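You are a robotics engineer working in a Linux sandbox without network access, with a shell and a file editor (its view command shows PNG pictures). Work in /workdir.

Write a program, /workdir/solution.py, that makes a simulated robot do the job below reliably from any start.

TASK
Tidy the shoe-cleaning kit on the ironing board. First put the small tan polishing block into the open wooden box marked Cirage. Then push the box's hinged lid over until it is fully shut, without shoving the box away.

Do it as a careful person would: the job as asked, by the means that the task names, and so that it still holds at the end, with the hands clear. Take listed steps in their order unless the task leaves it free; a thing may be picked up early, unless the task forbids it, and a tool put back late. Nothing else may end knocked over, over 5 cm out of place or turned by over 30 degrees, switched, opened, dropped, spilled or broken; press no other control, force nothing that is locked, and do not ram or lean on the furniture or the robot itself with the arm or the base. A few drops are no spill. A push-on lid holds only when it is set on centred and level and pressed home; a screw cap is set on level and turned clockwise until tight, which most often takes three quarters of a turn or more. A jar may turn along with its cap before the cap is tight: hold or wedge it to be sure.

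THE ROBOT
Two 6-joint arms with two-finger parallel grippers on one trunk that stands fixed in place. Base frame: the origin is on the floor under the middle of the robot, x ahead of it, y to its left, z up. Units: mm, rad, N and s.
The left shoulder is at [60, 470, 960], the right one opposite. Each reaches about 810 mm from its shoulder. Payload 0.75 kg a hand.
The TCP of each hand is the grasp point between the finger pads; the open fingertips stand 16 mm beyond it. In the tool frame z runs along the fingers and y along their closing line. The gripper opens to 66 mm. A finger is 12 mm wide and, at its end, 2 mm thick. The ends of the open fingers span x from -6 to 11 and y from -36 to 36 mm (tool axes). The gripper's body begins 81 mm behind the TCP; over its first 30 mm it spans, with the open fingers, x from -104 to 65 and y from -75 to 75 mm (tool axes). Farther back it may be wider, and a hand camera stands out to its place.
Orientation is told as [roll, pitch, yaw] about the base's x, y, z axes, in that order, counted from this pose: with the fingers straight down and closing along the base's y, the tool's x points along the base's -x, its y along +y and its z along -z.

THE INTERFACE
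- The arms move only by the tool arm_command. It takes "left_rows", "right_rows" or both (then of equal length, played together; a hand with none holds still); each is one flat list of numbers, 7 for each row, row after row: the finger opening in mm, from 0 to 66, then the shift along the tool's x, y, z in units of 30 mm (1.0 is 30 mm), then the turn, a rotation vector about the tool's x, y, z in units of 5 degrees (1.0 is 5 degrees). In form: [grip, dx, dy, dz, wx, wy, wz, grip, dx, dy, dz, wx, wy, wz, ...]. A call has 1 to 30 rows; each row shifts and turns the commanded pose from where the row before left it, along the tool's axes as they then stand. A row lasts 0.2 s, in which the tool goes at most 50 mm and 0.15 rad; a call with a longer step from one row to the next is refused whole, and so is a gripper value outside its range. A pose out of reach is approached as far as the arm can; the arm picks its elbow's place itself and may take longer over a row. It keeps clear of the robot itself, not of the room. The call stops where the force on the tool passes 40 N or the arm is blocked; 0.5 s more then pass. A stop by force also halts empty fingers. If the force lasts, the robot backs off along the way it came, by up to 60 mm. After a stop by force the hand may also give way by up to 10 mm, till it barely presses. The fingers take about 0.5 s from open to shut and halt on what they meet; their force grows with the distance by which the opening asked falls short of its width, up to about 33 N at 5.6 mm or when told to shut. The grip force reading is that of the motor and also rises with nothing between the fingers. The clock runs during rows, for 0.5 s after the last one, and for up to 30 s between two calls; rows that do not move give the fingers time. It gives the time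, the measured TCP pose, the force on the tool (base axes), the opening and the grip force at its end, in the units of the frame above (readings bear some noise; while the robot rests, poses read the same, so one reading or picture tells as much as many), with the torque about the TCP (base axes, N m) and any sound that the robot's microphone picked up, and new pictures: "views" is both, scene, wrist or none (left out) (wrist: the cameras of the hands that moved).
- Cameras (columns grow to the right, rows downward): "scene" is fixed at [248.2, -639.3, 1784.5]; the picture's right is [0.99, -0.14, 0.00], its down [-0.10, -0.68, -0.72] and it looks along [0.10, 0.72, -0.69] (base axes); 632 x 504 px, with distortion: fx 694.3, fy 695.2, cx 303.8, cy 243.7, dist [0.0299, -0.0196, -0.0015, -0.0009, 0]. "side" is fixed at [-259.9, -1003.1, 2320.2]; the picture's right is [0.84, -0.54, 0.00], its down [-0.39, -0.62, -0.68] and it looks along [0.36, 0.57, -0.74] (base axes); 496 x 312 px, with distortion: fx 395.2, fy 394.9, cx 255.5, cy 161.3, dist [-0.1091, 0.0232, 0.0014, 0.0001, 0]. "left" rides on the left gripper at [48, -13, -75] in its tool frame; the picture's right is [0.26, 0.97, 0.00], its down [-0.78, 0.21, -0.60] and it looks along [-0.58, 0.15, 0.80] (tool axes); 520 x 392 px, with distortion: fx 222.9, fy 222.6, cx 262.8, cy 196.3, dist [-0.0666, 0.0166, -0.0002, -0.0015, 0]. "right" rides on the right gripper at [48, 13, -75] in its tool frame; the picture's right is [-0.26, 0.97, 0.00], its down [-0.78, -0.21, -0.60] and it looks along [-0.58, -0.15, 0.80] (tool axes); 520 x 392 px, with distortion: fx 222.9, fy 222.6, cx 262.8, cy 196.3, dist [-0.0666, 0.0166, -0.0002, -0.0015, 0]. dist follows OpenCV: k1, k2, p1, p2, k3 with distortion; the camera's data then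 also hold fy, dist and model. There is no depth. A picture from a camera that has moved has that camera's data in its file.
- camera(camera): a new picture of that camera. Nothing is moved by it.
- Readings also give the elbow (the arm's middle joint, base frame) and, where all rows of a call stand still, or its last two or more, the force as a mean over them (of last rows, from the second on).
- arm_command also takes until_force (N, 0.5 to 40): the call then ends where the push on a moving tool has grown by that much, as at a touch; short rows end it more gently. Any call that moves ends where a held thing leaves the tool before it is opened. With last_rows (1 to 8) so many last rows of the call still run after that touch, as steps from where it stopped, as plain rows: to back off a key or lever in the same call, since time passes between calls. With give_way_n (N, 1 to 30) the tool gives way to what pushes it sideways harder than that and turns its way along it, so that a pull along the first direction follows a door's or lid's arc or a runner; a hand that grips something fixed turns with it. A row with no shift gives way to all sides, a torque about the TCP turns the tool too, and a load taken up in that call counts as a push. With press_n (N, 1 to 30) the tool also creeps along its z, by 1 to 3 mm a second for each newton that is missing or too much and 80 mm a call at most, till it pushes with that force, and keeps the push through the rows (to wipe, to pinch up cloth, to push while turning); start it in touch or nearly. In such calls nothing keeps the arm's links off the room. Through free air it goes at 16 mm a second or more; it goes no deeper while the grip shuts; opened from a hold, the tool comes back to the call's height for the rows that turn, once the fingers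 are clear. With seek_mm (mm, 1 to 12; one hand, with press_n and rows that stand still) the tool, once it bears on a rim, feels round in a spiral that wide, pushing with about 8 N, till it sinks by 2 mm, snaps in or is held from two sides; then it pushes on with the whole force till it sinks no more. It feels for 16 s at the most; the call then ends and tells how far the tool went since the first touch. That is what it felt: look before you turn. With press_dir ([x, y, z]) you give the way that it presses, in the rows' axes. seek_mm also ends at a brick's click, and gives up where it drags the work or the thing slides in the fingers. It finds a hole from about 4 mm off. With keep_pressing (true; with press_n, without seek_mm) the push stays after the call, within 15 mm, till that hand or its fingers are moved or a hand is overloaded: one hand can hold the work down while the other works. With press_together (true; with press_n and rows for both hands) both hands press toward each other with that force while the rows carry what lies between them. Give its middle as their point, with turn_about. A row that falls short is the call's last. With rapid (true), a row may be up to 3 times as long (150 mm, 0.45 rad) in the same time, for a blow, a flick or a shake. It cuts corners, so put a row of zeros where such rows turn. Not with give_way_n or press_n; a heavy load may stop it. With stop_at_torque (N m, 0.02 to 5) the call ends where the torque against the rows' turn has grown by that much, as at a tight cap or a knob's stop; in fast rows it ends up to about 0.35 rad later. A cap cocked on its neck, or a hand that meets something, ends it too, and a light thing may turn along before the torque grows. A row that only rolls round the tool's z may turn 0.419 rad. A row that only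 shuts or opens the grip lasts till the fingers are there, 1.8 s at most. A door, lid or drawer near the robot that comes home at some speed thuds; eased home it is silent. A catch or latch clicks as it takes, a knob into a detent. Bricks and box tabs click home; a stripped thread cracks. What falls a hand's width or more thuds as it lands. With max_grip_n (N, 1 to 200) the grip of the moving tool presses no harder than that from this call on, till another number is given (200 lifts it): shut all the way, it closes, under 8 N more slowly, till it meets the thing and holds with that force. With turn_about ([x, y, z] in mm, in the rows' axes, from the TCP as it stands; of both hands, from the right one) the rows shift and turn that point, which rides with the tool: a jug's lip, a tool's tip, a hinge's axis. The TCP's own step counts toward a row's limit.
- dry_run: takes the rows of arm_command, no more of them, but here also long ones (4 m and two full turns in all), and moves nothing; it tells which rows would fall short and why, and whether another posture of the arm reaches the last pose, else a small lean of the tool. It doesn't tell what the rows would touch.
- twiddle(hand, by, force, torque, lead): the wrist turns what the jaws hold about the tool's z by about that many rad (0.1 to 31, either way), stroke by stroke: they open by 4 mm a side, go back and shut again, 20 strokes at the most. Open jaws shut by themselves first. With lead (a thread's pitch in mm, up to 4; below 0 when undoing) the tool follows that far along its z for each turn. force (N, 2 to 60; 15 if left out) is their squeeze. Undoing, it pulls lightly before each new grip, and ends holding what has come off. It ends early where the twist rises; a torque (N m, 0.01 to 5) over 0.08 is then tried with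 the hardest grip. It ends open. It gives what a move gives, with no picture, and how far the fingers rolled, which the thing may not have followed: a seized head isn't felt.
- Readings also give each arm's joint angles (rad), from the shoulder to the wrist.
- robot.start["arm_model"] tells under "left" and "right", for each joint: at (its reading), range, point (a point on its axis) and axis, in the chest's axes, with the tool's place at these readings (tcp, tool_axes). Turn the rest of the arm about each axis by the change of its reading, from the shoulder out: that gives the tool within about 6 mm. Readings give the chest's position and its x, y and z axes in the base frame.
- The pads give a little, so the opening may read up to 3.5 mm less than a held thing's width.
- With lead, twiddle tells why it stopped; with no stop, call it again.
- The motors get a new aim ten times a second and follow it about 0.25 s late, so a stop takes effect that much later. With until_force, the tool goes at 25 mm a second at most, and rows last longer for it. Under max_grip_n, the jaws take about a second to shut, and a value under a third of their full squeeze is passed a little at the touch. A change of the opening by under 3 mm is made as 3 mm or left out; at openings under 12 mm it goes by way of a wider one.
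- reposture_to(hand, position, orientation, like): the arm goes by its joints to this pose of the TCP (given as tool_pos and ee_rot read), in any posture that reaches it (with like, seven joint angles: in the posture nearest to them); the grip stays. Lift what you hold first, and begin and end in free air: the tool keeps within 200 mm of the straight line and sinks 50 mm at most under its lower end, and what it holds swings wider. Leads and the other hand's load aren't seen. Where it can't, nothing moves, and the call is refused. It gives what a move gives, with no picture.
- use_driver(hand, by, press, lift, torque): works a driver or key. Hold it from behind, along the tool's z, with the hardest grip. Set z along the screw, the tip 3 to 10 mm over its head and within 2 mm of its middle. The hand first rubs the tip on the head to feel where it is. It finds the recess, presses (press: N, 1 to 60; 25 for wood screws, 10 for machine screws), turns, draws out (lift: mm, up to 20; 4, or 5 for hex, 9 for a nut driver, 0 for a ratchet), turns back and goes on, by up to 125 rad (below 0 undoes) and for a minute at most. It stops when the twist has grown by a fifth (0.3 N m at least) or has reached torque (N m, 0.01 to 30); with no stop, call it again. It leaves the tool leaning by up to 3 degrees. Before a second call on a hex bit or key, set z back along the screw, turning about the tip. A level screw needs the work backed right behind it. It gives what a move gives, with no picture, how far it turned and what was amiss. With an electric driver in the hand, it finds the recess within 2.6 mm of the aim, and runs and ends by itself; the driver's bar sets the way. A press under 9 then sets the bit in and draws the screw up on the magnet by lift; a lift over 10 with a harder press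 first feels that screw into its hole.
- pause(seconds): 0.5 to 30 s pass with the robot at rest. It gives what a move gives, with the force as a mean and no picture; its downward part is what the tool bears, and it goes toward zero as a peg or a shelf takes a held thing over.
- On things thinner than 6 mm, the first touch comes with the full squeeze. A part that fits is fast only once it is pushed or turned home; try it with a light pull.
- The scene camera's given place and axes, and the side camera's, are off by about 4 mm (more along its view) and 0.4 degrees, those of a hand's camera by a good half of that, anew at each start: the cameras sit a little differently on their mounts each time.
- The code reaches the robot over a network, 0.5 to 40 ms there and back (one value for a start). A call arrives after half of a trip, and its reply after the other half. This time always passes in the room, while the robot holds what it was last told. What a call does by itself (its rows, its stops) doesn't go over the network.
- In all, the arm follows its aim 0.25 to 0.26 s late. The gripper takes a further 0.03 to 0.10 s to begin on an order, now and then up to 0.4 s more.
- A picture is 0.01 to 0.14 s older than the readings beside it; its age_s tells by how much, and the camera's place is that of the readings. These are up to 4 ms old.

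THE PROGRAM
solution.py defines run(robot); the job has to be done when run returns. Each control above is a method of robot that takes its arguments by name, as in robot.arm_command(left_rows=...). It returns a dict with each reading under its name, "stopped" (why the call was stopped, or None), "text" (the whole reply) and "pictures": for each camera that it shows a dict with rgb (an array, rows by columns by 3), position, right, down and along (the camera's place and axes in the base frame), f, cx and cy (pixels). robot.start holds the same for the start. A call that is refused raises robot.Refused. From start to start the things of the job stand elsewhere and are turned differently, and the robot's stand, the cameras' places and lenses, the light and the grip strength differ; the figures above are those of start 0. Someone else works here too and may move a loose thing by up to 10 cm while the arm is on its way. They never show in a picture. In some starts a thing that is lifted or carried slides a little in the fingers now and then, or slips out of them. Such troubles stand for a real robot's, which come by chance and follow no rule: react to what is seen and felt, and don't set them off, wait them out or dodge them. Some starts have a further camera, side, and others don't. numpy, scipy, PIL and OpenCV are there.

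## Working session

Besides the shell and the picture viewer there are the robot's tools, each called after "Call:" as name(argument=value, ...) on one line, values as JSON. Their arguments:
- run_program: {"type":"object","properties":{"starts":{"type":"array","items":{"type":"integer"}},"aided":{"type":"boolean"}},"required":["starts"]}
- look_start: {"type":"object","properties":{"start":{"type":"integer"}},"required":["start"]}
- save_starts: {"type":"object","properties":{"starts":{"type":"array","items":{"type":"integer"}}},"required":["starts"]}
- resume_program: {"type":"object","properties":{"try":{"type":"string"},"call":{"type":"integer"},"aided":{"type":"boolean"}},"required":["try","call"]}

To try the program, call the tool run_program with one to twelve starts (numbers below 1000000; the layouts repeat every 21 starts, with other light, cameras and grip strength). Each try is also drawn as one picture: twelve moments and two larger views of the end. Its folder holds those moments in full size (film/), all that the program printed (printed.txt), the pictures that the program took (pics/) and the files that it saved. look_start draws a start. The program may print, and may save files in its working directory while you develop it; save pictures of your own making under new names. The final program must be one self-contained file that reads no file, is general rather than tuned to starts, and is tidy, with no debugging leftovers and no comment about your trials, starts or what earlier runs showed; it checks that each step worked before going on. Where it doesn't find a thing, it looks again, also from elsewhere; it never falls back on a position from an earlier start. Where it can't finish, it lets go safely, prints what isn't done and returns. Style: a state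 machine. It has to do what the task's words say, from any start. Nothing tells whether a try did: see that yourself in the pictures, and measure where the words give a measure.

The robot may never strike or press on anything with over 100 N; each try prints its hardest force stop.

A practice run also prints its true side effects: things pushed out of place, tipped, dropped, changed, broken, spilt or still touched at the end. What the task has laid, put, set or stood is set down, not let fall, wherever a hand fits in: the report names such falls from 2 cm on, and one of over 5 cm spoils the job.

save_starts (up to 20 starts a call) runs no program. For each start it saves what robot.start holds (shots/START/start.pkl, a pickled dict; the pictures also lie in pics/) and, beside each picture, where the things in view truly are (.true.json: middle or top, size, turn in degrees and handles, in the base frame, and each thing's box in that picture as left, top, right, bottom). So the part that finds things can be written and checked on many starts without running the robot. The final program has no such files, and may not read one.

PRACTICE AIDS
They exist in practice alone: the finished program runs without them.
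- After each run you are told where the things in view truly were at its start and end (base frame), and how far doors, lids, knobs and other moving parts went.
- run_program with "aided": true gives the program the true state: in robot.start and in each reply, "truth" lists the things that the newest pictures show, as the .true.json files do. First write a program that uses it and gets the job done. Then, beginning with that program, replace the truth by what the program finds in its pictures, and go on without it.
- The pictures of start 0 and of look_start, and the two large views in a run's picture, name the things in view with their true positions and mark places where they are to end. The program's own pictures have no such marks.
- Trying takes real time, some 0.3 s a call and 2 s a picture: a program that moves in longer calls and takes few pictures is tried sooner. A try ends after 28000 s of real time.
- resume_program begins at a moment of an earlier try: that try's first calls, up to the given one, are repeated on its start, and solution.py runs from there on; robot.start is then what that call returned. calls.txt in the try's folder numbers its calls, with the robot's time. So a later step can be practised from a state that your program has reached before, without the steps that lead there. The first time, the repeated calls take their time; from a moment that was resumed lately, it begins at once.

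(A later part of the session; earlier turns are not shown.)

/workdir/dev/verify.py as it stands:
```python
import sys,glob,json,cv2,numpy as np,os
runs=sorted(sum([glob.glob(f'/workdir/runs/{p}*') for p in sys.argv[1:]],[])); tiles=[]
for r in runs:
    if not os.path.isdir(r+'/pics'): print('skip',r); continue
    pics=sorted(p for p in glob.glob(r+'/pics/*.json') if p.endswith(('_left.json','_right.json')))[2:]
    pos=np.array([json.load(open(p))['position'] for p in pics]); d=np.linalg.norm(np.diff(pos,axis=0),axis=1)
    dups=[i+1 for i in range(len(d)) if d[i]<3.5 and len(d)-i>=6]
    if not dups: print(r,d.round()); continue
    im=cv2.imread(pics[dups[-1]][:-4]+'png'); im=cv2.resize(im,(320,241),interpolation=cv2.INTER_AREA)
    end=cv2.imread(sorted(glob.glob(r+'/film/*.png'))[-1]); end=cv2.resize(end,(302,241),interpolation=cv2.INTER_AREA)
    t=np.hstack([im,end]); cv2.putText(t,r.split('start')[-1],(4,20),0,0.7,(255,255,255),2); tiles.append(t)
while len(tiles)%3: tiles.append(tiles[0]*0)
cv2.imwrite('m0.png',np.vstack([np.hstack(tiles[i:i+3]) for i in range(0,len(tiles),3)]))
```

Call:
run_program(starts=[4200,4210,4213,4214,4218,4220,4201,4202,4203,4204,4205])

```text
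start 4200: the program ran to its end; ended at 192 s after 163 calls; force stops 0; side effects: none; picture: runs/030_start4200/film.png
truly, at the start (base frame, mm): felt polishing block middle [331.0, -55.0, 895.0], turned -67.0 degrees; shoe polish box middle [501.0, -27.0, 929.0], turned 41.0 degrees; shoe polish box lid middle [451.0, 31.0, 1039.0], turned to 100.3 degrees (shut 0.0, open 105.0); napkin middle [448.0, -560.0, 881.0], its own corners [[340.0, -466.0, 880.0], [340.0, -471.0, 881.0], [346.0, -470.0, 882.0], [350.0, -467.0, 883.0]], 26% lying open; lids drawer middle [588.0, -390.0, 1316.0], slid to 0.0 (shut 0.0, open 133.0); radish drawer middle [588.0, -570.0, 1316.0], slid to 0.0 (shut 0.0, open 133.0); creased napkin middle [452.0, -295.0, 880.0], its own corners [[333.0, -168.0, 880.0], [322.0, -394.0, 883.0], [553.0, -408.0, 880.0], [565.0, -185.0, 881.0]], 100% lying open; ironing board middle [447.0, -399.0, 439.0], turned -90.0 degrees; pegs drawer middle [588.0, -210.0, 1316.0], slid to 0.0 (shut 0.0, open 133.0); bay drawer middle [588.0, -390.0, 1466.0], slid to 0.0 (shut 0.0, open 133.0); leek drawer middle [588.0, -750.0, 1316.0], slid to 0.0 (shut 0.0, open 133.0); thyme drawer middle [588.0, -570.0, 1466.0], slid to 0.0 (shut 0.0, open 133.0)
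truly, at the end (base frame, mm): shoe polish box middle [501.0, -27.0, 929.0], turned 41.0 degrees; shoe polish box lid middle [502.0, -28.0, 983.0], turned to -0.0 degrees (shut 0.0, open 105.0); string drawer middle [588.0, -30.0, 1316.0], slid to 0.0 (shut 0.0, open 133.0); creased napkin middle [452.0, -295.0, 880.0], its own corners [[333.0, -168.0, 880.0], [322.0, -394.0, 883.0], [553.0, -408.0, 880.0], [565.0, -185.0, 881.0]], 100% lying open; pegs drawer middle [588.0, -210.0, 1316.0], slid to 0.0 (shut 0.0, open 133.0); corks drawer middle [588.0, 150.0, 1316.0], slid to 0.0 (shut 0.0, open 133.0); soap drawer middle [588.0, -30.0, 1466.0], slid to 0.0 (shut 0.0, open 133.0)
truly, parts that move: shoe polish box lid turns from 0 (shut) to 105 (open) degrees: 100.3 at the start, -0 to 100.6 on the way, -0 at the end; lids drawer slides from 0 (shut) to 133 (open) mm: 0 at the start, 0 to 0 on the way, 0 at the end; radish drawer slides from 0 (shut) to 133 (open) mm: 0 at the start, 0 to 0 on the way, 0 at the end; pegs drawer slides from 0 (shut) to 133 (open) mm: 0 at the start, 0 to 0 on the way, 0 at the end; bay drawer slides from 0 (shut) to 133 (open) mm: 0 at the start, 0 to 0 on the way, 0 at the end; leek drawer slides from 0 (shut) to 133 (open) mm: 0 at the start, 0 to 0 on the way, 0 at the end; thyme drawer slides from 0 (shut) to 133 (open) mm: 0 at the start, 0 to 0 on the way, 0 at the end; string drawer slides from 0 (shut) to 133 (open) mm: 0 at the start, 0 to 0 on the way, 0 at the end
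take_block: the arm stopped: stopped in row 9 (right hand): the held thing left the tool; the commanded pose is now the measured one
The block is in the box and the lid is shut.

start 4210: the program ran to its end; ended at 196 s after 122 calls; force stops 0; side effects: none; picture: runs/030_start4210/film.png
truly, at the start (base frame, mm): felt polishing block middle [437.0, -8.0, 895.0], turned 136.0 degrees; shoe polish box middle [537.0, 187.0, 929.0], turned -69.0 degrees; shoe polish box lid middle [609.0, 214.0, 1039.0], turned to 100.3 degrees (shut 0.0, open 105.0); corks drawer middle [416.0, 345.0, 1316.0], slid to 0.0 (shut 0.0, open 133.0); string drawer middle [543.0, 218.0, 1316.0], slid to 0.0 (shut 0.0, open 133.0); nuts drawer middle [416.0, 345.0, 1466.0], slid to 0.0 (shut 0.0, open 133.0); soap drawer middle [543.0, 218.0, 1466.0], slid to 0.0 (shut 0.0, open 133.0); pegs drawer middle [670.0, 91.0, 1316.0], slid to 0.0 (shut 0.0, open 133.0)
truly, at the end (base frame, mm): shoe polish box middle [537.0, 187.0, 929.0], turned -69.0 degrees; shoe polish box lid middle [537.0, 186.0, 983.0], turned to -0.0 degrees (shut 0.0, open 105.0); corks drawer middle [416.0, 345.0, 1316.0], slid to 0.0 (shut 0.0, open 133.0); string drawer middle [543.0, 218.0, 1316.0], slid to 0.0 (shut 0.0, open 133.0)
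truly, parts that move: shoe polish box lid turns from 0 (shut) to 105 (open) degrees: 100.3 at the start, -0 to 100.4 on the way, -0 at the end; corks drawer slides from 0 (shut) to 133 (open) mm: 0 at the start, 0 to 0 on the way, 0 at the end; string drawer slides from 0 (shut) to 133 (open) mm: 0 at the start, 0 to 0 on the way, 0 at the end; nuts drawer slides from 0 (shut) to 133 (open) mm: 0 at the start, 0 to 0 on the way, 0 at the end; soap drawer slides from 0 (shut) to 133 (open) mm: 0 at the start, 0 to 0 on the way, 0 at the end; pegs drawer slides from 0 (shut) to 133 (open) mm: 0 at the start, 0 to 0 on the way, 0 at the end; lids drawer slides from 0 (shut) to 133 (open) mm: 0 at the start, 0 to 0 on the way, 0 at the end; moulds drawer slides from 0 (shut) to 133 (open) mm: 0 at the start, 0 to 0 on the way, 0 at the end
The block is in the box and the lid is shut.

start 4213: the program ran to its end; ended at 151 s after 110 calls; force stops 0; side effects: none; picture: runs/030_start4213/film.png
truly, at the start (base frame, mm): felt polishing block middle [436.0, -114.0, 895.0], turned 138.0 degrees; shoe polish box middle [479.0, 14.0, 929.0], turned 6.0 degrees; shoe polish box lid middle [471.0, 90.0, 1039.0], turned to 100.3 degrees (shut 0.0, open 105.0); napkin middle [448.0, -560.0, 881.0], its own corners [[340.0, -466.0, 880.0], [340.0, -471.0, 881.0], [346.0, -470.0, 882.0], [350.0, -467.0, 883.0]], 26% lying open; lids drawer middle [588.0, -390.0, 1316.0], slid to 0.0 (shut 0.0, open 133.0); radish drawer middle [588.0, -570.0, 1316.0], slid to 0.0 (shut 0.0, open 133.0); creased napkin middle [452.0, -295.0, 880.0], its own corners [[333.0, -168.0, 880.0], [322.0, -394.0, 883.0], [553.0, -408.0, 880.0], [565.0, -185.0, 881.0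]], 100% lying open; ironing board middle [447.0, -399.0, 439.0], turned -90.0 degrees; pegs drawer middle [588.0, -210.0, 1316.0], slid to 0.0 (shut 0.0, open 133.0); bay drawer middle [588.0, -390.0, 1466.0], slid to 0.0 (shut 0.0, open 133.0); leek drawer middle [588.0, -750.0, 1316.0], slid to 0.0 (shut 0.0, open 133.0); thyme drawer middle [588.0, -570.0, 1466.0], slid to 0.0 (shut 0.0, open 133.0)
truly, at the end (base frame, mm): shoe polish box middle [479.0, 14.0, 929.0], turned 6.0 degrees; shoe polish box lid middle [479.0, 13.0, 983.0], turned to -0.0 degrees (shut 0.0, open 105.0); creased napkin middle [452.0, -295.0, 880.0], its own corners [[333.0, -168.0, 880.0], [322.0, -394.0, 883.0], [553.0, -408.0, 880.0], [565.0, -185.0, 881.0]], 100% lying open; string drawer middle [588.0, -30.0, 1316.0], slid to 0.0 (shut 0.0, open 133.0); corks drawer middle [588.0, 150.0, 1316.0], slid to 0.0 (shut 0.0, open 133.0); pegs drawer middle [588.0, -210.0, 1316.0], slid to 0.0 (shut 0.0, open 133.0)
truly, parts that move: shoe polish box lid turns from 0 (shut) to 105 (open) degrees: 100.3 at the start, -0 to 100.4 on the way, -0 at the end; lids drawer slides from 0 (shut) to 133 (open) mm: 0 at the start, 0 to 0 on the way, 0 at the end; radish drawer slides from 0 (shut) to 133 (open) mm: 0 at the start, 0 to 0 on the way, 0 at the end; pegs drawer slides from 0 (shut) to 133 (open) mm: 0 at the start, 0 to 0 on the way, 0 at the end; bay drawer slides from 0 (shut) to 133 (open) mm: 0 at the start, 0 to 0 on the way, 0 at the end; leek drawer slides from 0 (shut) to 133 (open) mm: 0 at the start, 0 to 0 on the way, 0 at the end; thyme drawer slides from 0 (shut) to 133 (open) mm: 0 at the start, 0 to 0 on the way, 0 at the end; string drawer slides from 0 (shut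) to 133 (open) mm: 0 at the start, 0 to 0 on the way, 0 at the end
The block is in the box and the lid is shut.

start 4214: the program ran to its end; ended at 167 s after 109 calls; force stops 0; side effects: none; picture: runs/030_start4214/film.png
truly, at the start (base frame, mm): felt polishing block middle [347.0, -27.0, 895.0], turned 34.0 degrees; shoe polish box middle [492.0, -12.0, 929.0], turned -88.0 degrees; shoe polish box lid middle [568.0, -9.0, 1039.0], turned to 100.3 degrees (shut 0.0, open 105.0); napkin middle [448.0, -560.0, 881.0], its own corners [[340.0, -466.0, 880.0], [340.0, -471.0, 881.0], [346.0, -470.0, 882.0], [350.0, -467.0, 883.0]], 26% lying open; lids drawer middle [588.0, -390.0, 1316.0], slid to 0.0 (shut 0.0, open 133.0); radish drawer middle [588.0, -570.0, 1316.0], slid to 0.0 (shut 0.0, open 133.0); creased napkin middle [452.0, -295.0, 880.0], its own corners [[333.0, -168.0, 880.0], [322.0, -394.0, 883.0], [553.0, -408.0, 880.0], [565.0, -185.0, 881.0]], 100% lying open; ironing board middle [447.0, -399.0, 439.0], turned -90.0 degrees; back kitchen light switch middle [700.0, 460.0, 1193.0], turned to 22.0 degrees (shut -22.0, open 22.0); pegs drawer middle [588.0, -210.0, 1316.0], slid to 0.0 (shut 0.0, open 133.0); leek drawer middle [588.0, -750.0, 1316.0], slid to 0.0 (shut 0.0, open 133.0); bay drawer middle [588.0, -390.0, 1466.0], slid to 0.0 (shut 0.0, open 133.0); thyme drawer middle [588.0, -570.0, 1466.0], slid to 0.0 (shut 0.0, open 133.0)
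truly, at the end (base frame, mm): shoe polish box middle [492.0, -12.0, 929.0], turned -88.0 degrees; shoe polish box lid middle [491.0, -12.0, 983.0], turned to -0.0 degrees (shut 0.0, open 105.0); creased napkin middle [452.0, -295.0, 880.0], its own corners [[333.0, -168.0, 880.0], [322.0, -394.0, 883.0], [553.0, -408.0, 880.0], [565.0, -185.0, 881.0]], 100% lying open; pegs drawer middle [588.0, -210.0, 1316.0], slid to 0.0 (shut 0.0, open 133.0); ironing board middle [447.0, -399.0, 439.0], turned -90.0 degrees; lids drawer middle [588.0, -390.0, 1316.0], slid to 0.0 (shut 0.0, open 133.0); string drawer middle [588.0, -30.0, 1316.0], slid to 0.0 (shut 0.0, open 133.0); napkin middle [448.0, -560.0, 881.0], its own corners [[340.0, -466.0, 880.0], [340.0, -471.0, 881.0], [346.0, -470.0, 882.0], [350.0, -467.0, 883.0]], 26% lying open; back kitchen light switch middle [700.0, 460.0, 1193.0], turned to 22.0 degrees (shut -22.0, open 22.0); moulds drawer middle [588.0, -210.0, 1466.0], slid to 0.0 (shut 0.0, open 133.0); radish drawer middle [588.0, -570.0, 1316.0], slid to 0.0 (shut 0.0, open 133.0)
truly, parts that move: shoe polish box lid turns from 0 (shut) to 105 (open) degrees: 100.3 at the start, -0 to 100.4 on the way, -0 at the end; lids drawer slides from 0 (shut) to 133 (open) mm: 0 at the start, 0 to 0 on the way, 0 at the end; radish drawer slides from 0 (shut) to 133 (open) mm: 0 at the start, 0 to 0 on the way, 0 at the end; back kitchen light switch turns from -22 (shut) to 22 (open) degrees: 22 at the start, 22 to 22 on the way, 22 at the end; pegs drawer slides from 0 (shut) to 133 (open) mm: 0 at the start, 0 to 0 on the way, 0 at the end; leek drawer slides from 0 (shut) to 133 (open) mm: 0 at the start, 0 to 0 on the way, 0 at the end; bay drawer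 slides from 0 (shut) to 133 (open) mm: 0 at the start, 0 to 0 on the way, 0 at the end; thyme drawer slides from 0 (shut) to 133 (open) mm: 0 at the start, 0 to 0 on the way, 0 at the end
The block is in the box and the lid is shut.

start 4218: the program ran to its end; ended at 224 s after 149 calls; force stops 0; side effects: none; picture: runs/030_start4218/film.png
truly, at the start (base frame, mm): felt polishing block middle [325.0, 71.0, 895.0], turned -126.0 degrees; shoe polish box middle [453.0, 235.0, 929.0], turned -158.0 degrees; shoe polish box lid middle [481.0, 164.0, 1039.0], turned to 100.3 degrees (shut 0.0, open 105.0); corks drawer middle [380.0, 380.0, 1316.0], slid to 0.0 (shut 0.0, open 133.0); string drawer middle [508.0, 253.0, 1316.0], slid to 0.0 (shut 0.0, open 133.0); nuts drawer middle [380.0, 380.0, 1466.0], slid to 0.0 (shut 0.0, open 133.0); soap drawer middle [508.0, 253.0, 1466.0], slid to 0.0 (shut 0.0, open 133.0); back kitchen light switch middle [241.0, 679.0, 1193.0], turned to 22.0 degrees (shut -22.0, open 22.0); pegs drawer middle [635.0, 126.0, 1316.0], slid to 0.0 (shut 0.0, open 133.0)
truly, at the end (base frame, mm): shoe polish box middle [453.0, 235.0, 929.0], turned -158.0 degrees; shoe polish box lid middle [452.0, 235.0, 983.0], turned to -0.0 degrees (shut 0.0, open 105.0); corks drawer middle [380.0, 380.0, 1316.0], slid to 0.0 (shut 0.0, open 133.0); string drawer middle [508.0, 253.0, 1316.0], slid to 0.0 (shut 0.0, open 133.0); nuts drawer middle [380.0, 380.0, 1466.0], slid to 0.0 (shut 0.0, open 133.0); pegs drawer middle [635.0, 126.0, 1316.0], slid to 0.0 (shut 0.0, open 133.0); soap drawer middle [508.0, 253.0, 1466.0], slid to 0.0 (shut 0.0, open 133.0)
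truly, parts that move: shoe polish box lid turns from 0 (shut) to 105 (open) degrees: 100.3 at the start, -0 to 100.4 on the way, -0 at the end; corks drawer slides from 0 (shut) to 133 (open) mm: 0 at the start, 0 to 0 on the way, 0 at the end; string drawer slides from 0 (shut) to 133 (open) mm: 0 at the start, 0 to 0 on the way, 0 at the end; nuts drawer slides from 0 (shut) to 133 (open) mm: 0 at the start, 0 to 0 on the way, 0 at the end; soap drawer slides from 0 (shut) to 133 (open) mm: 0 at the start, 0 to 0 on the way, 0 at the end; back kitchen light switch turns from -22 (shut) to 22 (open) degrees: 22 at the start, 22 to 22 on the way, 22 at the end; pegs drawer slides from 0 (shut) to 133 (open) mm: 0 at the start, 0 to 0 on the way, 0 at the end; lids drawer slides from 0 (shut) to 133 (open) mm: 0 at the start, 0 to 0 on the way, 0 at the end
reach_block: the block is not where it was
The block is in the box and the lid is shut.

start 4220: the program ran to its end; ended at 207 s after 137 calls; force stops 0; side effects: none; picture: runs/030_start4220/film.png
truly, at the start (base frame, mm): felt polishing block middle [307.0, 27.0, 895.0], turned 108.0 degrees; shoe polish box middle [475.0, -17.0, 929.0], turned 117.0 degrees; shoe polish box lid middle [407.0, -52.0, 1039.0], turned to 100.3 degrees (shut 0.0, open 105.0); napkin middle [448.0, -560.0, 881.0], its own corners [[340.0, -466.0, 880.0], [340.0, -471.0, 881.0], [346.0, -470.0, 882.0], [350.0, -467.0, 883.0]], 26% lying open; lids drawer middle [588.0, -390.0, 1316.0], slid to 0.0 (shut 0.0, open 133.0); radish drawer middle [588.0, -570.0, 1316.0], slid to 0.0 (shut 0.0, open 133.0); creased napkin middle [452.0, -295.0, 880.0], its own corners [[333.0, -168.0, 880.0], [322.0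, -394.0, 883.0], [553.0, -408.0, 880.0], [565.0, -185.0, 881.0]], 100% lying open; ironing board middle [447.0, -399.0, 439.0], turned -90.0 degrees; pegs drawer middle [588.0, -210.0, 1316.0], slid to 0.0 (shut 0.0, open 133.0); bay drawer middle [588.0, -390.0, 1466.0], slid to 0.0 (shut 0.0, open 133.0); leek drawer middle [588.0, -750.0, 1316.0], slid to 0.0 (shut 0.0, open 133.0); spice jar middle [594.0, -390.0, 1466.0], turned -90.0 degrees; thyme drawer middle [588.0, -570.0, 1466.0], slid to 0.0 (shut 0.0, open 133.0)
truly, at the end (base frame, mm): shoe polish box middle [476.0, -19.0, 929.0], turned 118.0 degrees; shoe polish box lid middle [476.0, -18.0, 983.0], turned to -0.0 degrees (shut 0.0, open 105.0); napkin middle [448.0, -560.0, 881.0], its own corners [[340.0, -466.0, 880.0], [340.0, -471.0, 881.0], [346.0, -470.0, 882.0], [350.0, -467.0, 883.0]], 26% lying open; lids drawer middle [588.0, -390.0, 1316.0], slid to 0.0 (shut 0.0, open 133.0); string drawer middle [588.0, -30.0, 1316.0], slid to 0.0 (shut 0.0, open 133.0); corks drawer middle [588.0, 150.0, 1316.0], slid to 0.0 (shut 0.0, open 133.0); radish drawer middle [588.0, -570.0, 1316.0], slid to 0.0 (shut 0.0, open 133.0); creased napkin middle [452.0, -295.0, 880.0], its own corners [[333.0, -168.0, 880.0], [322.0, -394.0, 883.0], [553.0, -408.0, 880.0], [565.0, -185.0, 881.0]], 100% lying open; ironing board middle [447.0, -399.0, 439.0], turned -90.0 degrees; pegs drawer middle [588.0, -210.0, 1316.0], slid to 0.0 (shut 0.0, open 133.0); bay drawer middle [588.0, -390.0, 1466.0], slid to 0.0 (shut 0.0, open 133.0); leek drawer middle [588.0, -750.0, 1316.0], slid to 0.0 (shut 0.0, open 133.0); spice jar middle [594.0, -390.0, 1466.0], turned -90.0 degrees; thyme drawer middle [588.0,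 -570.0, 1466.0], slid to 0.0 (shut 0.0, open 133.0); soap drawer middle [588.0, -30.0, 1466.0], slid to 0.0 (shut 0.0, open 133.0); nuts drawer middle [588.0, 150.0, 1466.0], slid to 0.0 (shut 0.0, open 133.0)
truly, parts that move: shoe polish box lid turns from 0 (shut) to 105 (open) degrees: 100.3 at the start, -0 to 102.4 on the way, -0 at the end; lids drawer slides from 0 (shut) to 133 (open) mm: 0 at the start, 0 to 0 on the way, 0 at the end; radish drawer slides from 0 (shut) to 133 (open) mm: 0 at the start, 0 to 0 on the way, 0 at the end; pegs drawer slides from 0 (shut) to 133 (open) mm: 0 at the start, 0 to 0 on the way, 0 at the end; bay drawer slides from 0 (shut) to 133 (open) mm: 0 at the start, 0 to 0 on the way, 0 at the end; leek drawer slides from 0 (shut) to 133 (open) mm: 0 at the start, 0 to 0 on the way, 0 at the end; thyme drawer slides from 0 (shut) to 133 (open) mm: 0 at the start, 0 to 0 on the way, 0 at the end; corks drawer slides from 0 (shut) to 133 (open) mm: 0 at the start, 0 to 0 on the way, 0 at the end
The block is in the box and the lid is shut.

start 4201: the program ran to its end; ended at 174 s after 110 calls; force stops 0; side effects: none; picture: runs/030_start4201/film.png
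truly, at the start (base frame, mm): felt polishing block middle [337.0, 76.0, 895.0], turned -46.0 degrees; shoe polish box middle [448.0, 221.0, 929.0], turned -11.0 degrees; shoe polish box lid middle [462.0, 296.0, 1039.0], turned to 100.3 degrees (shut 0.0, open 105.0); corks drawer middle [380.0, 380.0, 1316.0], slid to 0.0 (shut 0.0, open 133.0); string drawer middle [508.0, 253.0, 1316.0], slid to 0.0 (shut 0.0, open 133.0); nuts drawer middle [380.0, 380.0, 1466.0], slid to 0.0 (shut 0.0, open 133.0); soap drawer middle [508.0, 253.0, 1466.0], slid to 0.0 (shut 0.0, open 133.0); pegs drawer middle [635.0, 126.0, 1316.0], slid to 0.0 (shut 0.0, open 133.0)
truly, at the end (base frame, mm): shoe polish box middle [448.0, 221.0, 929.0], turned -11.0 degrees; shoe polish box lid middle [448.0, 220.0, 983.0], turned to -0.0 degrees (shut 0.0, open 105.0); corks drawer middle [380.0, 380.0, 1316.0], slid to 0.0 (shut 0.0, open 133.0); string drawer middle [508.0, 253.0, 1316.0], slid to 0.0 (shut 0.0, open 133.0); nuts drawer middle [380.0, 380.0, 1466.0], slid to 0.0 (shut 0.0, open 133.0)
truly, parts that move: shoe polish box lid turns from 0 (shut) to 105 (open) degrees: 100.3 at the start, -0 to 100.4 on the way, -0 at the end; corks drawer slides from 0 (shut) to 133 (open) mm: 0 at the start, 0 to 0 on the way, 0 at the end; string drawer slides from 0 (shut) to 133 (open) mm: 0 at the start, 0 to 0 on the way, 0 at the end; nuts drawer slides from 0 (shut) to 133 (open) mm: 0 at the start, 0 to 0 on the way, 0 at the end; soap drawer slides from 0 (shut) to 133 (open) mm: 0 at the start, 0 to 0 on the way, 0 at the end; pegs drawer slides from 0 (shut) to 133 (open) mm: 0 at the start, 0 to 0 on the way, 0 at the end; moulds drawer slides from 0 (shut) to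 133 (open) mm: 0 at the start, 0 to 0 on the way, 0 at the end; back kitchen light switch turns from -22 (shut) to 22 (open) degrees: 22 at the start, 22 to 22 on the way, 22 at the end
The block is in the box and the lid is shut.

start 4202: the program ran to its end; ended at 130 s after 121 calls; force stops 0; side effects: none; picture: runs/030_start4202/film.png
truly, at the start (base frame, mm): felt polishing block middle [257.0, -235.0, 895.0], turned 42.0 degrees; shoe polish box middle [502.0, -188.0, 929.0], turned 148.0 degrees; shoe polish box lid middle [462.0, -253.0, 1039.0], turned to 100.3 degrees (shut 0.0, open 105.0); pegs drawer middle [538.0, -360.0, 1316.0], slid to 0.0 (shut 0.0, open 133.0); string drawer middle [538.0, -180.0, 1316.0], slid to 0.0 (shut 0.0, open 133.0); lids drawer middle [538.0, -540.0, 1316.0], slid to 0.0 (shut 0.0, open 133.0); moulds drawer middle [538.0, -360.0, 1466.0], slid to 0.0 (shut 0.0, open 133.0); creased napkin middle [402.0, -445.0, 880.0], its own corners [[283.0, -318.0, 880.0], [272.0, -544.0, 883.0], [502.0, -559.0, 880.0], [515.0, -335.0, 881.0]], 100% lying open; back kitchen light switch middle [650.0, 310.0, 1193.0], turned to 22.0 degrees (shut -22.0, open 22.0); soap drawer middle [538.0, -180.0, 1466.0], slid to 0.0 (shut 0.0, open 133.0); bay drawer middle [538.0, -540.0, 1466.0], slid to 0.0 (shut 0.0, open 133.0); corks drawer middle [538.0, 0.0, 1316.0], slid to 0.0 (shut 0.0, open 133.0)
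truly, at the end (base frame, mm): shoe polish box middle [502.0, -188.0, 929.0], turned 148.0 degrees; shoe polish box lid middle [502.0, -187.0, 983.0], turned to -0.0 degrees (shut 0.0, open 105.0); string drawer middle [538.0, -180.0, 1316.0], slid to 0.0 (shut 0.0, open 133.0); corks drawer middle [538.0, 0.0, 1316.0], slid to 0.0 (shut 0.0, open 133.0); back kitchen light switch middle [650.0, 310.0, 1193.0], turned to 22.0 degrees (shut -22.0, open 22.0); pegs drawer middle [538.0, -360.0, 1316.0], slid to 0.0 (shut 0.0, open 133.0); creased napkin middle [402.0, -445.0, 880.0], its own corners [[283.0, -318.0, 880.0], [272.0, -544.0, 883.0], [502.0, -559.0, 880.0], [515.0, -335.0, 881.0]], 100% lying open; soap drawer middle [538.0, -180.0, 1466.0], slid to 0.0 (shut 0.0, open 133.0); nuts drawer middle [538.0, 0.0, 1466.0], slid to 0.0 (shut 0.0, open 133.0)
truly, parts that move: shoe polish box lid turns from 0 (shut) to 105 (open) degrees: 100.3 at the start, -0 to 100.6 on the way, -0 at the end; pegs drawer slides from 0 (shut) to 133 (open) mm: 0 at the start, 0 to 0 on the way, 0 at the end; string drawer slides from 0 (shut) to 133 (open) mm: 0 at the start, 0 to 0 on the way, 0 at the end; lids drawer slides from 0 (shut) to 133 (open) mm: 0 at the start, 0 to 0 on the way, 0 at the end; moulds drawer slides from 0 (shut) to 133 (open) mm: 0 at the start, 0 to 0 on the way, 0 at the end; back kitchen light switch turns from -22 (shut) to 22 (open) degrees: 22 at the start, 22 to 22 on the way, 22 at the end; soap drawer slides from 0 (shut) to 133 (open) mm: 0 at the start, 0 to 0 on the way, 0 at the end; bay drawer slides from 0 (shut) to 133 (open) mm: 0 at the start, 0 to 0 on the way, 0 at the end
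The block is in the box and the lid is shut.

start 4203: the program ran to its end; ended at 192 s after 112 calls; force stops 0; side effects: none; picture: runs/030_start4203/film.png
truly, at the start (base frame, mm): felt polishing block middle [252.0, -135.0, 895.0], turned 130.0 degrees; shoe polish box middle [466.0, -170.0, 929.0], turned -33.0 degrees; shoe polish box lid middle [507.0, -106.0, 1039.0], turned to 100.3 degrees (shut 0.0, open 105.0); string drawer middle [538.0, -180.0, 1316.0], slid to 0.0 (shut 0.0, open 133.0); pegs drawer middle [538.0, -360.0, 1316.0], slid to 0.0 (shut 0.0, open 133.0); corks drawer middle [538.0, 0.0, 1316.0], slid to 0.0 (shut 0.0, open 133.0); soap drawer middle [538.0, -180.0, 1466.0], slid to 0.0 (shut 0.0, open 133.0); back kitchen light switch middle [650.0, 310.0, 1193.0], turned to 22.0 degrees (shut -22.0, open 22.0); moulds drawer middle [538.0, -360.0, 1466.0], slid to 0.0 (shut 0.0, open 133.0); creased napkin middle [402.0, -445.0, 880.0], its own corners [[283.0, -318.0, 880.0], [272.0, -544.0, 883.0], [502.0, -559.0, 880.0], [515.0, -335.0, 881.0]], 100% lying open; nuts drawer middle [538.0, 0.0, 1466.0], slid to 0.0 (shut 0.0, open 133.0); lids drawer middle [538.0, -540.0, 1316.0], slid to 0.0 (shut 0.0, open 133.0)
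truly, at the end (base frame, mm): shoe polish box middle [466.0, -170.0, 929.0], turned -33.0 degrees; shoe polish box lid middle [466.0, -171.0, 983.0], turned to -0.0 degrees (shut 0.0, open 105.0); corks drawer middle [538.0, 0.0, 1316.0], slid to 0.0 (shut 0.0, open 133.0); string drawer middle [538.0, -180.0, 1316.0], slid to 0.0 (shut 0.0, open 133.0); back kitchen light switch middle [650.0, 310.0, 1193.0], turned to 22.0 degrees (shut -22.0, open 22.0); creased napkin middle [402.0, -445.0, 880.0], its own corners [[283.0, -318.0, 880.0], [272.0, -544.0, 883.0], [502.0, -559.0, 880.0], [515.0, -335.0, 881.0]], 100% lying open; pegs drawer middle [538.0, -360.0, 1316.0], slid to 0.0 (shut 0.0, open 133.0)
truly, parts that move: shoe polish box lid turns from 0 (shut) to 105 (open) degrees: 100.3 at the start, -0 to 100.4 on the way, -0 at the end; string drawer slides from 0 (shut) to 133 (open) mm: 0 at the start, 0 to 0 on the way, 0 at the end; pegs drawer slides from 0 (shut) to 133 (open) mm: 0 at the start, 0 to 0 on the way, 0 at the end; corks drawer slides from 0 (shut) to 133 (open) mm: 0 at the start, 0 to 0 on the way, 0 at the end; soap drawer slides from 0 (shut) to 133 (open) mm: 0 at the start, 0 to 0 on the way, 0 at the end; back kitchen light switch turns from -22 (shut) to 22 (open) degrees: 22 at the start, 22 to 22 on the way, 22 at the end; moulds drawer slides from 0 (shut) to 133 (open) mm: 0 at the start, 0 to 0 on the way, 0 at the end; nuts drawer slides from 0 (shut) to 133 (open) mm: 0 at the start, 0 to 0 on the way, 0 at the end
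The block is in the box and the lid is shut.

start 4204: the program ran to its end; ended at 250 s after 129 calls; force stops 0; side effects: none; picture: runs/030_start4204/film.png
truly, at the start (base frame, mm): felt polishing block middle [297.0, 9.0, 895.0], turned 13.0 degrees; shoe polish box middle [483.0, -26.0, 929.0], turned -49.0 degrees; shoe polish box lid middle [541.0, 24.0, 1039.0], turned to 100.3 degrees (shut 0.0, open 105.0); napkin middle [448.0, -560.0, 881.0], its own corners [[340.0, -466.0, 880.0], [340.0, -471.0, 881.0], [346.0, -470.0, 882.0], [350.0, -467.0, 883.0]], 26% lying open; lids drawer middle [588.0, -390.0, 1316.0], slid to 0.0 (shut 0.0, open 133.0); radish drawer middle [588.0, -570.0, 1316.0], slid to 0.0 (shut 0.0, open 133.0); creased napkin middle [452.0, -295.0, 880.0], its own corners [[333.0, -168.0, 880.0], [322.0, -394.0, 883.0], [553.0, -408.0, 880.0], [565.0, -185.0, 881.0]], 100% lying open; ironing board middle [447.0, -399.0, 439.0], turned -90.0 degrees; pegs drawer middle [588.0, -210.0, 1316.0], slid to 0.0 (shut 0.0, open 133.0); bay drawer middle [588.0, -390.0, 1466.0], slid to 0.0 (shut 0.0, open 133.0)
truly, at the end (base frame, mm): shoe polish box middle [483.0, -26.0, 929.0], turned -49.0 degrees; shoe polish box lid middle [482.0, -27.0, 983.0], turned to -0.0 degrees (shut 0.0, open 105.0); creased napkin middle [452.0, -295.0, 880.0], its own corners [[333.0, -168.0, 880.0], [322.0, -394.0, 883.0], [553.0, -408.0, 880.0], [565.0, -185.0, 881.0]], 100% lying open; ironing board middle [447.0, -399.0, 439.0], turned -90.0 degrees; pegs drawer middle [588.0, -210.0, 1316.0], slid to 0.0 (shut 0.0, open 133.0); lids drawer middle [588.0, -390.0, 1316.0], slid to 0.0 (shut 0.0, open 133.0);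 napkin middle [448.0, -560.0, 881.0], its own corners [[340.0, -466.0, 880.0], [340.0, -471.0, 881.0], [346.0, -470.0, 882.0], [350.0, -467.0, 883.0]], 26% lying open; string drawer middle [588.0, -30.0, 1316.0], slid to 0.0 (shut 0.0, open 133.0); back kitchen light switch middle [700.0, 460.0, 1193.0], turned to 22.0 degrees (shut -22.0, open 22.0); radish drawer middle [588.0, -570.0, 1316.0], slid to 0.0 (shut 0.0, open 133.0)
truly, parts that move: shoe polish box lid turns from 0 (shut) to 105 (open) degrees: 100.3 at the start, -0 to 100.4 on the way, -0 at the end; lids drawer slides from 0 (shut) to 133 (open) mm: 0 at the start, 0 to 0 on the way, 0 at the end; radish drawer slides from 0 (shut) to 133 (open) mm: 0 at the start, 0 to 0 on the way, 0 at the end; pegs drawer slides from 0 (shut) to 133 (open) mm: 0 at the start, 0 to 0 on the way, 0 at the end; bay drawer slides from 0 (shut) to 133 (open) mm: 0 at the start, 0 to 0 on the way, 0 at the end; string drawer slides from 0 (shut) to 133 (open) mm: 0 at the start, 0 to 0 on the way, 0 at the end; back kitchen light switch turns from -22 (shut) to 22 (open) degrees: 22 at the start, 22 to 22 on the way, 22 at the end; corks drawer slides from 0 (shut) to 133 (open) mm: 0 at the start, 0 to 0 on the way, 0 at the end
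The block is in the box and the lid is shut.

start 4205: the program ran to its end; ended at 178 s after 157 calls; force stops 0; side effects: none; picture: runs/030_start4205/film.png
truly, at the start (base frame, mm): felt polishing block middle [266.0, -231.0, 895.0], turned -67.0 degrees; shoe polish box middle [477.0, -157.0, 929.0], turned 99.0 degrees; shoe polish box lid middle [402.0, -169.0, 1039.0], turned to 100.3 degrees (shut 0.0, open 105.0); pegs drawer middle [538.0, -360.0, 1316.0], slid to 0.0 (shut 0.0, open 133.0); string drawer middle [538.0, -180.0, 1316.0], slid to 0.0 (shut 0.0, open 133.0); lids drawer middle [538.0, -540.0, 1316.0], slid to 0.0 (shut 0.0, open 133.0); moulds drawer middle [538.0, -360.0, 1466.0], slid to 0.0 (shut 0.0, open 133.0); creased napkin middle [402.0, -445.0, 880.0], its own corners [[283.0, -318.0, 880.0], [272.0, -544.0, 883.0], [502.0, -559.0, 880.0], [515.0, -335.0, 881.0]], 100% lying open; soap drawer middle [538.0, -180.0, 1466.0], slid to 0.0 (shut 0.0, open 133.0); back kitchen light switch middle [650.0, 310.0, 1193.0], turned to 22.0 degrees (shut -22.0, open 22.0); corks drawer middle [538.0, 0.0, 1316.0], slid to 0.0 (shut 0.0, open 133.0); bay drawer middle [538.0, -540.0, 1466.0], slid to 0.0 (shut 0.0, open 133.0)
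truly, at the end (base frame, mm): shoe polish box middle [477.0, -157.0, 929.0], turned 99.0 degrees; shoe polish box lid middle [478.0, -157.0, 983.0], turned to -0.0 degrees (shut 0.0, open 105.0); corks drawer middle [538.0, 0.0, 1316.0], slid to 0.0 (shut 0.0, open 133.0); string drawer middle [538.0, -180.0, 1316.0], slid to 0.0 (shut 0.0, open 133.0); back kitchen light switch middle [650.0, 310.0, 1193.0], turned to 22.0 degrees (shut -22.0, open 22.0); pegs drawer middle [538.0, -360.0, 1316.0], slid to 0.0 (shut 0.0, open 133.0); nuts drawer middle [538.0, 0.0, 1466.0], slid to 0.0 (shut 0.0, open 133.0); creased napkin middle [402.0, -445.0, 880.0], its own corners [[283.0, -318.0, 880.0], [272.0, -544.0, 883.0], [502.0, -559.0, 880.0], [515.0, -335.0, 881.0]], 100% lying open; soap drawer middle [538.0, -180.0, 1466.0], slid to 0.0 (shut 0.0, open 133.0)
truly, parts that move: shoe polish box lid turns from 0 (shut) to 105 (open) degrees: 100.3 at the start, -0 to 100.4 on the way, -0 at the end; pegs drawer slides from 0 (shut) to 133 (open) mm: 0 at the start, 0 to 0 on the way, 0 at the end; string drawer slides from 0 (shut) to 133 (open) mm: 0 at the start, 0 to 0 on the way, 0 at the end; lids drawer slides from 0 (shut) to 133 (open) mm: 0 at the start, 0 to 0 on the way, 0 at the end; moulds drawer slides from 0 (shut) to 133 (open) mm: 0 at the start, 0 to 0 on the way, 0 at the end; soap drawer slides from 0 (shut) to 133 (open) mm: 0 at the start, 0 to 0 on the way, 0 at the end; back kitchen light switch turns from -22 (shut) to 22 (open) degrees: 22 at the start, 22 to 22 on the way, 22 at the end; corks drawer slides from 0 (shut) to 133 (open) mm: 0 at the start, 0 to 0 on the way, 0 at the end
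The block is in the box and the lid is shut.
```

```bash
cd /workdir/dev; md5sum ../solution.py final_v3.py; rm -f m0.png; python verify.py 030_; ls -la m0.png
```

```text
7c13a902f3e3c2f56ca33b7e20c7f20a  ../solution.py
7c13a902f3e3c2f56ca33b7e20c7f20a  final_v3.py
-rw-r--r-- 1 agent agent 2442673 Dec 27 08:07 m0.png
```

View /workdir/dev/m0.png

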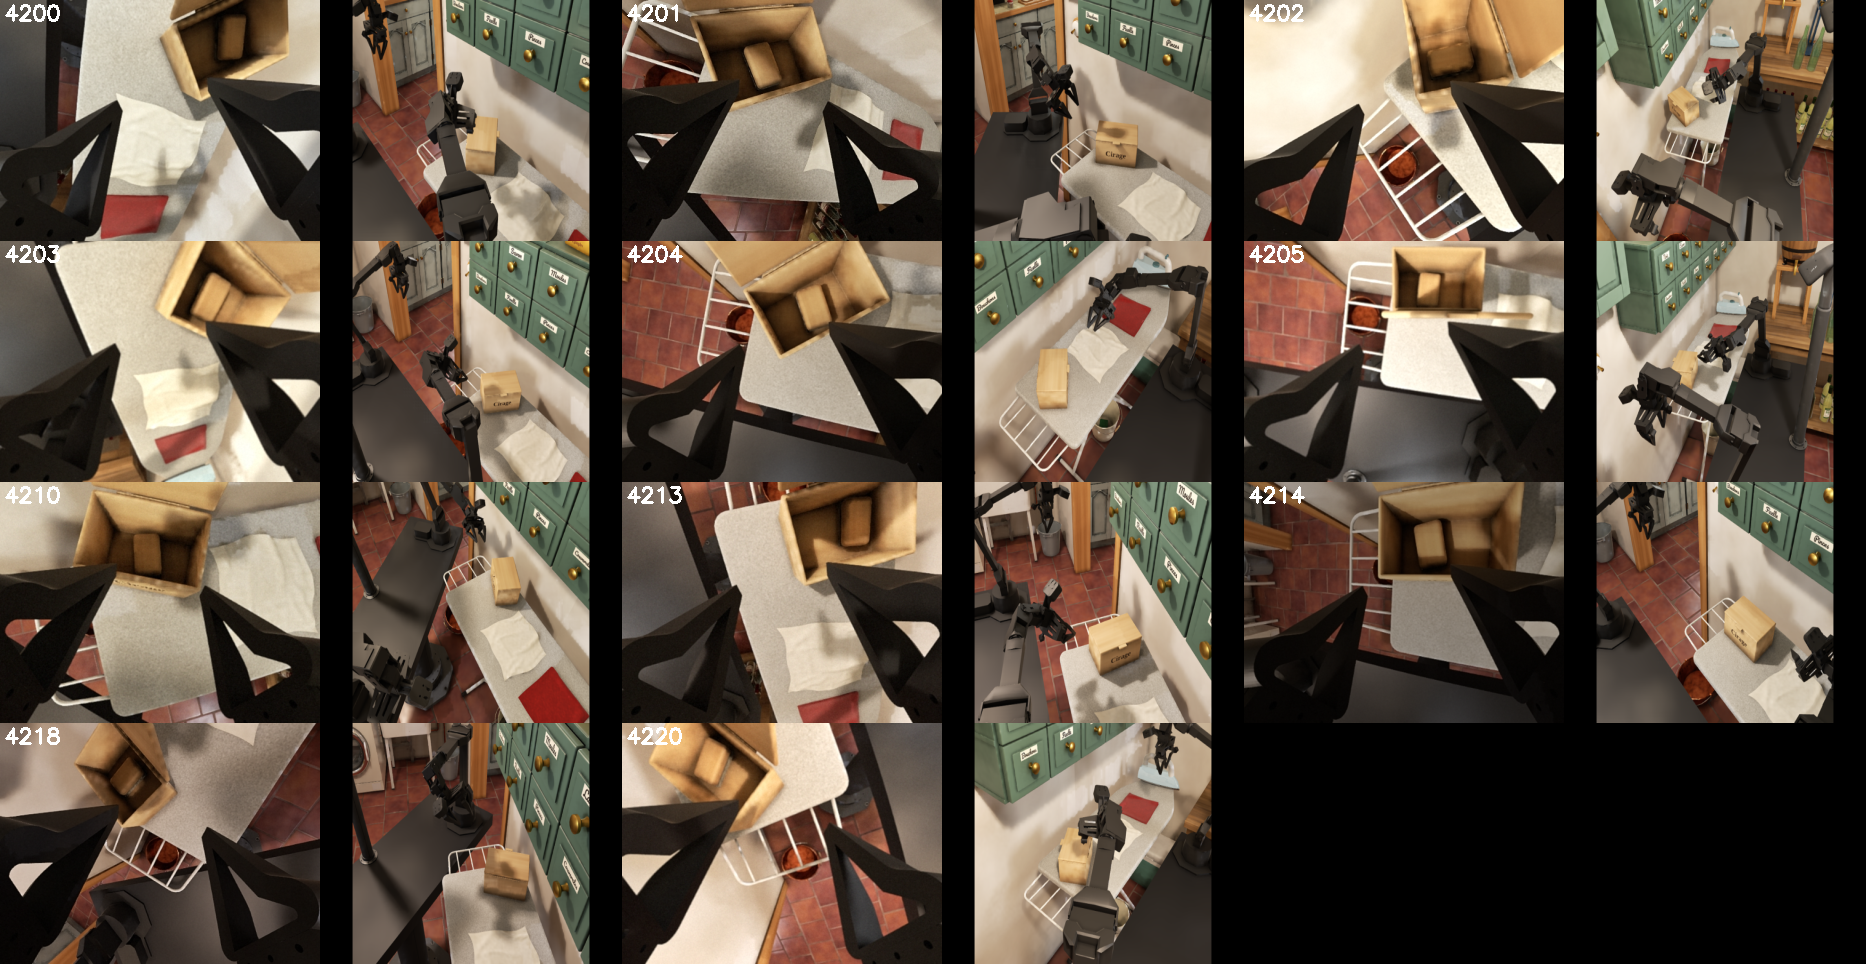

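```bash
cd /workdir && md5sum solution.py dev/final_v3.py && wc -l solution.py && ls
```

```text
7c13a902f3e3c2f56ca33b7e20c7f20a  solution.py
7c13a902f3e3c2f56ca33b7e20c7f20a  dev/final_v3.py
1942 solution.py
dev
pics
runs
shots
solution.py
start0
```

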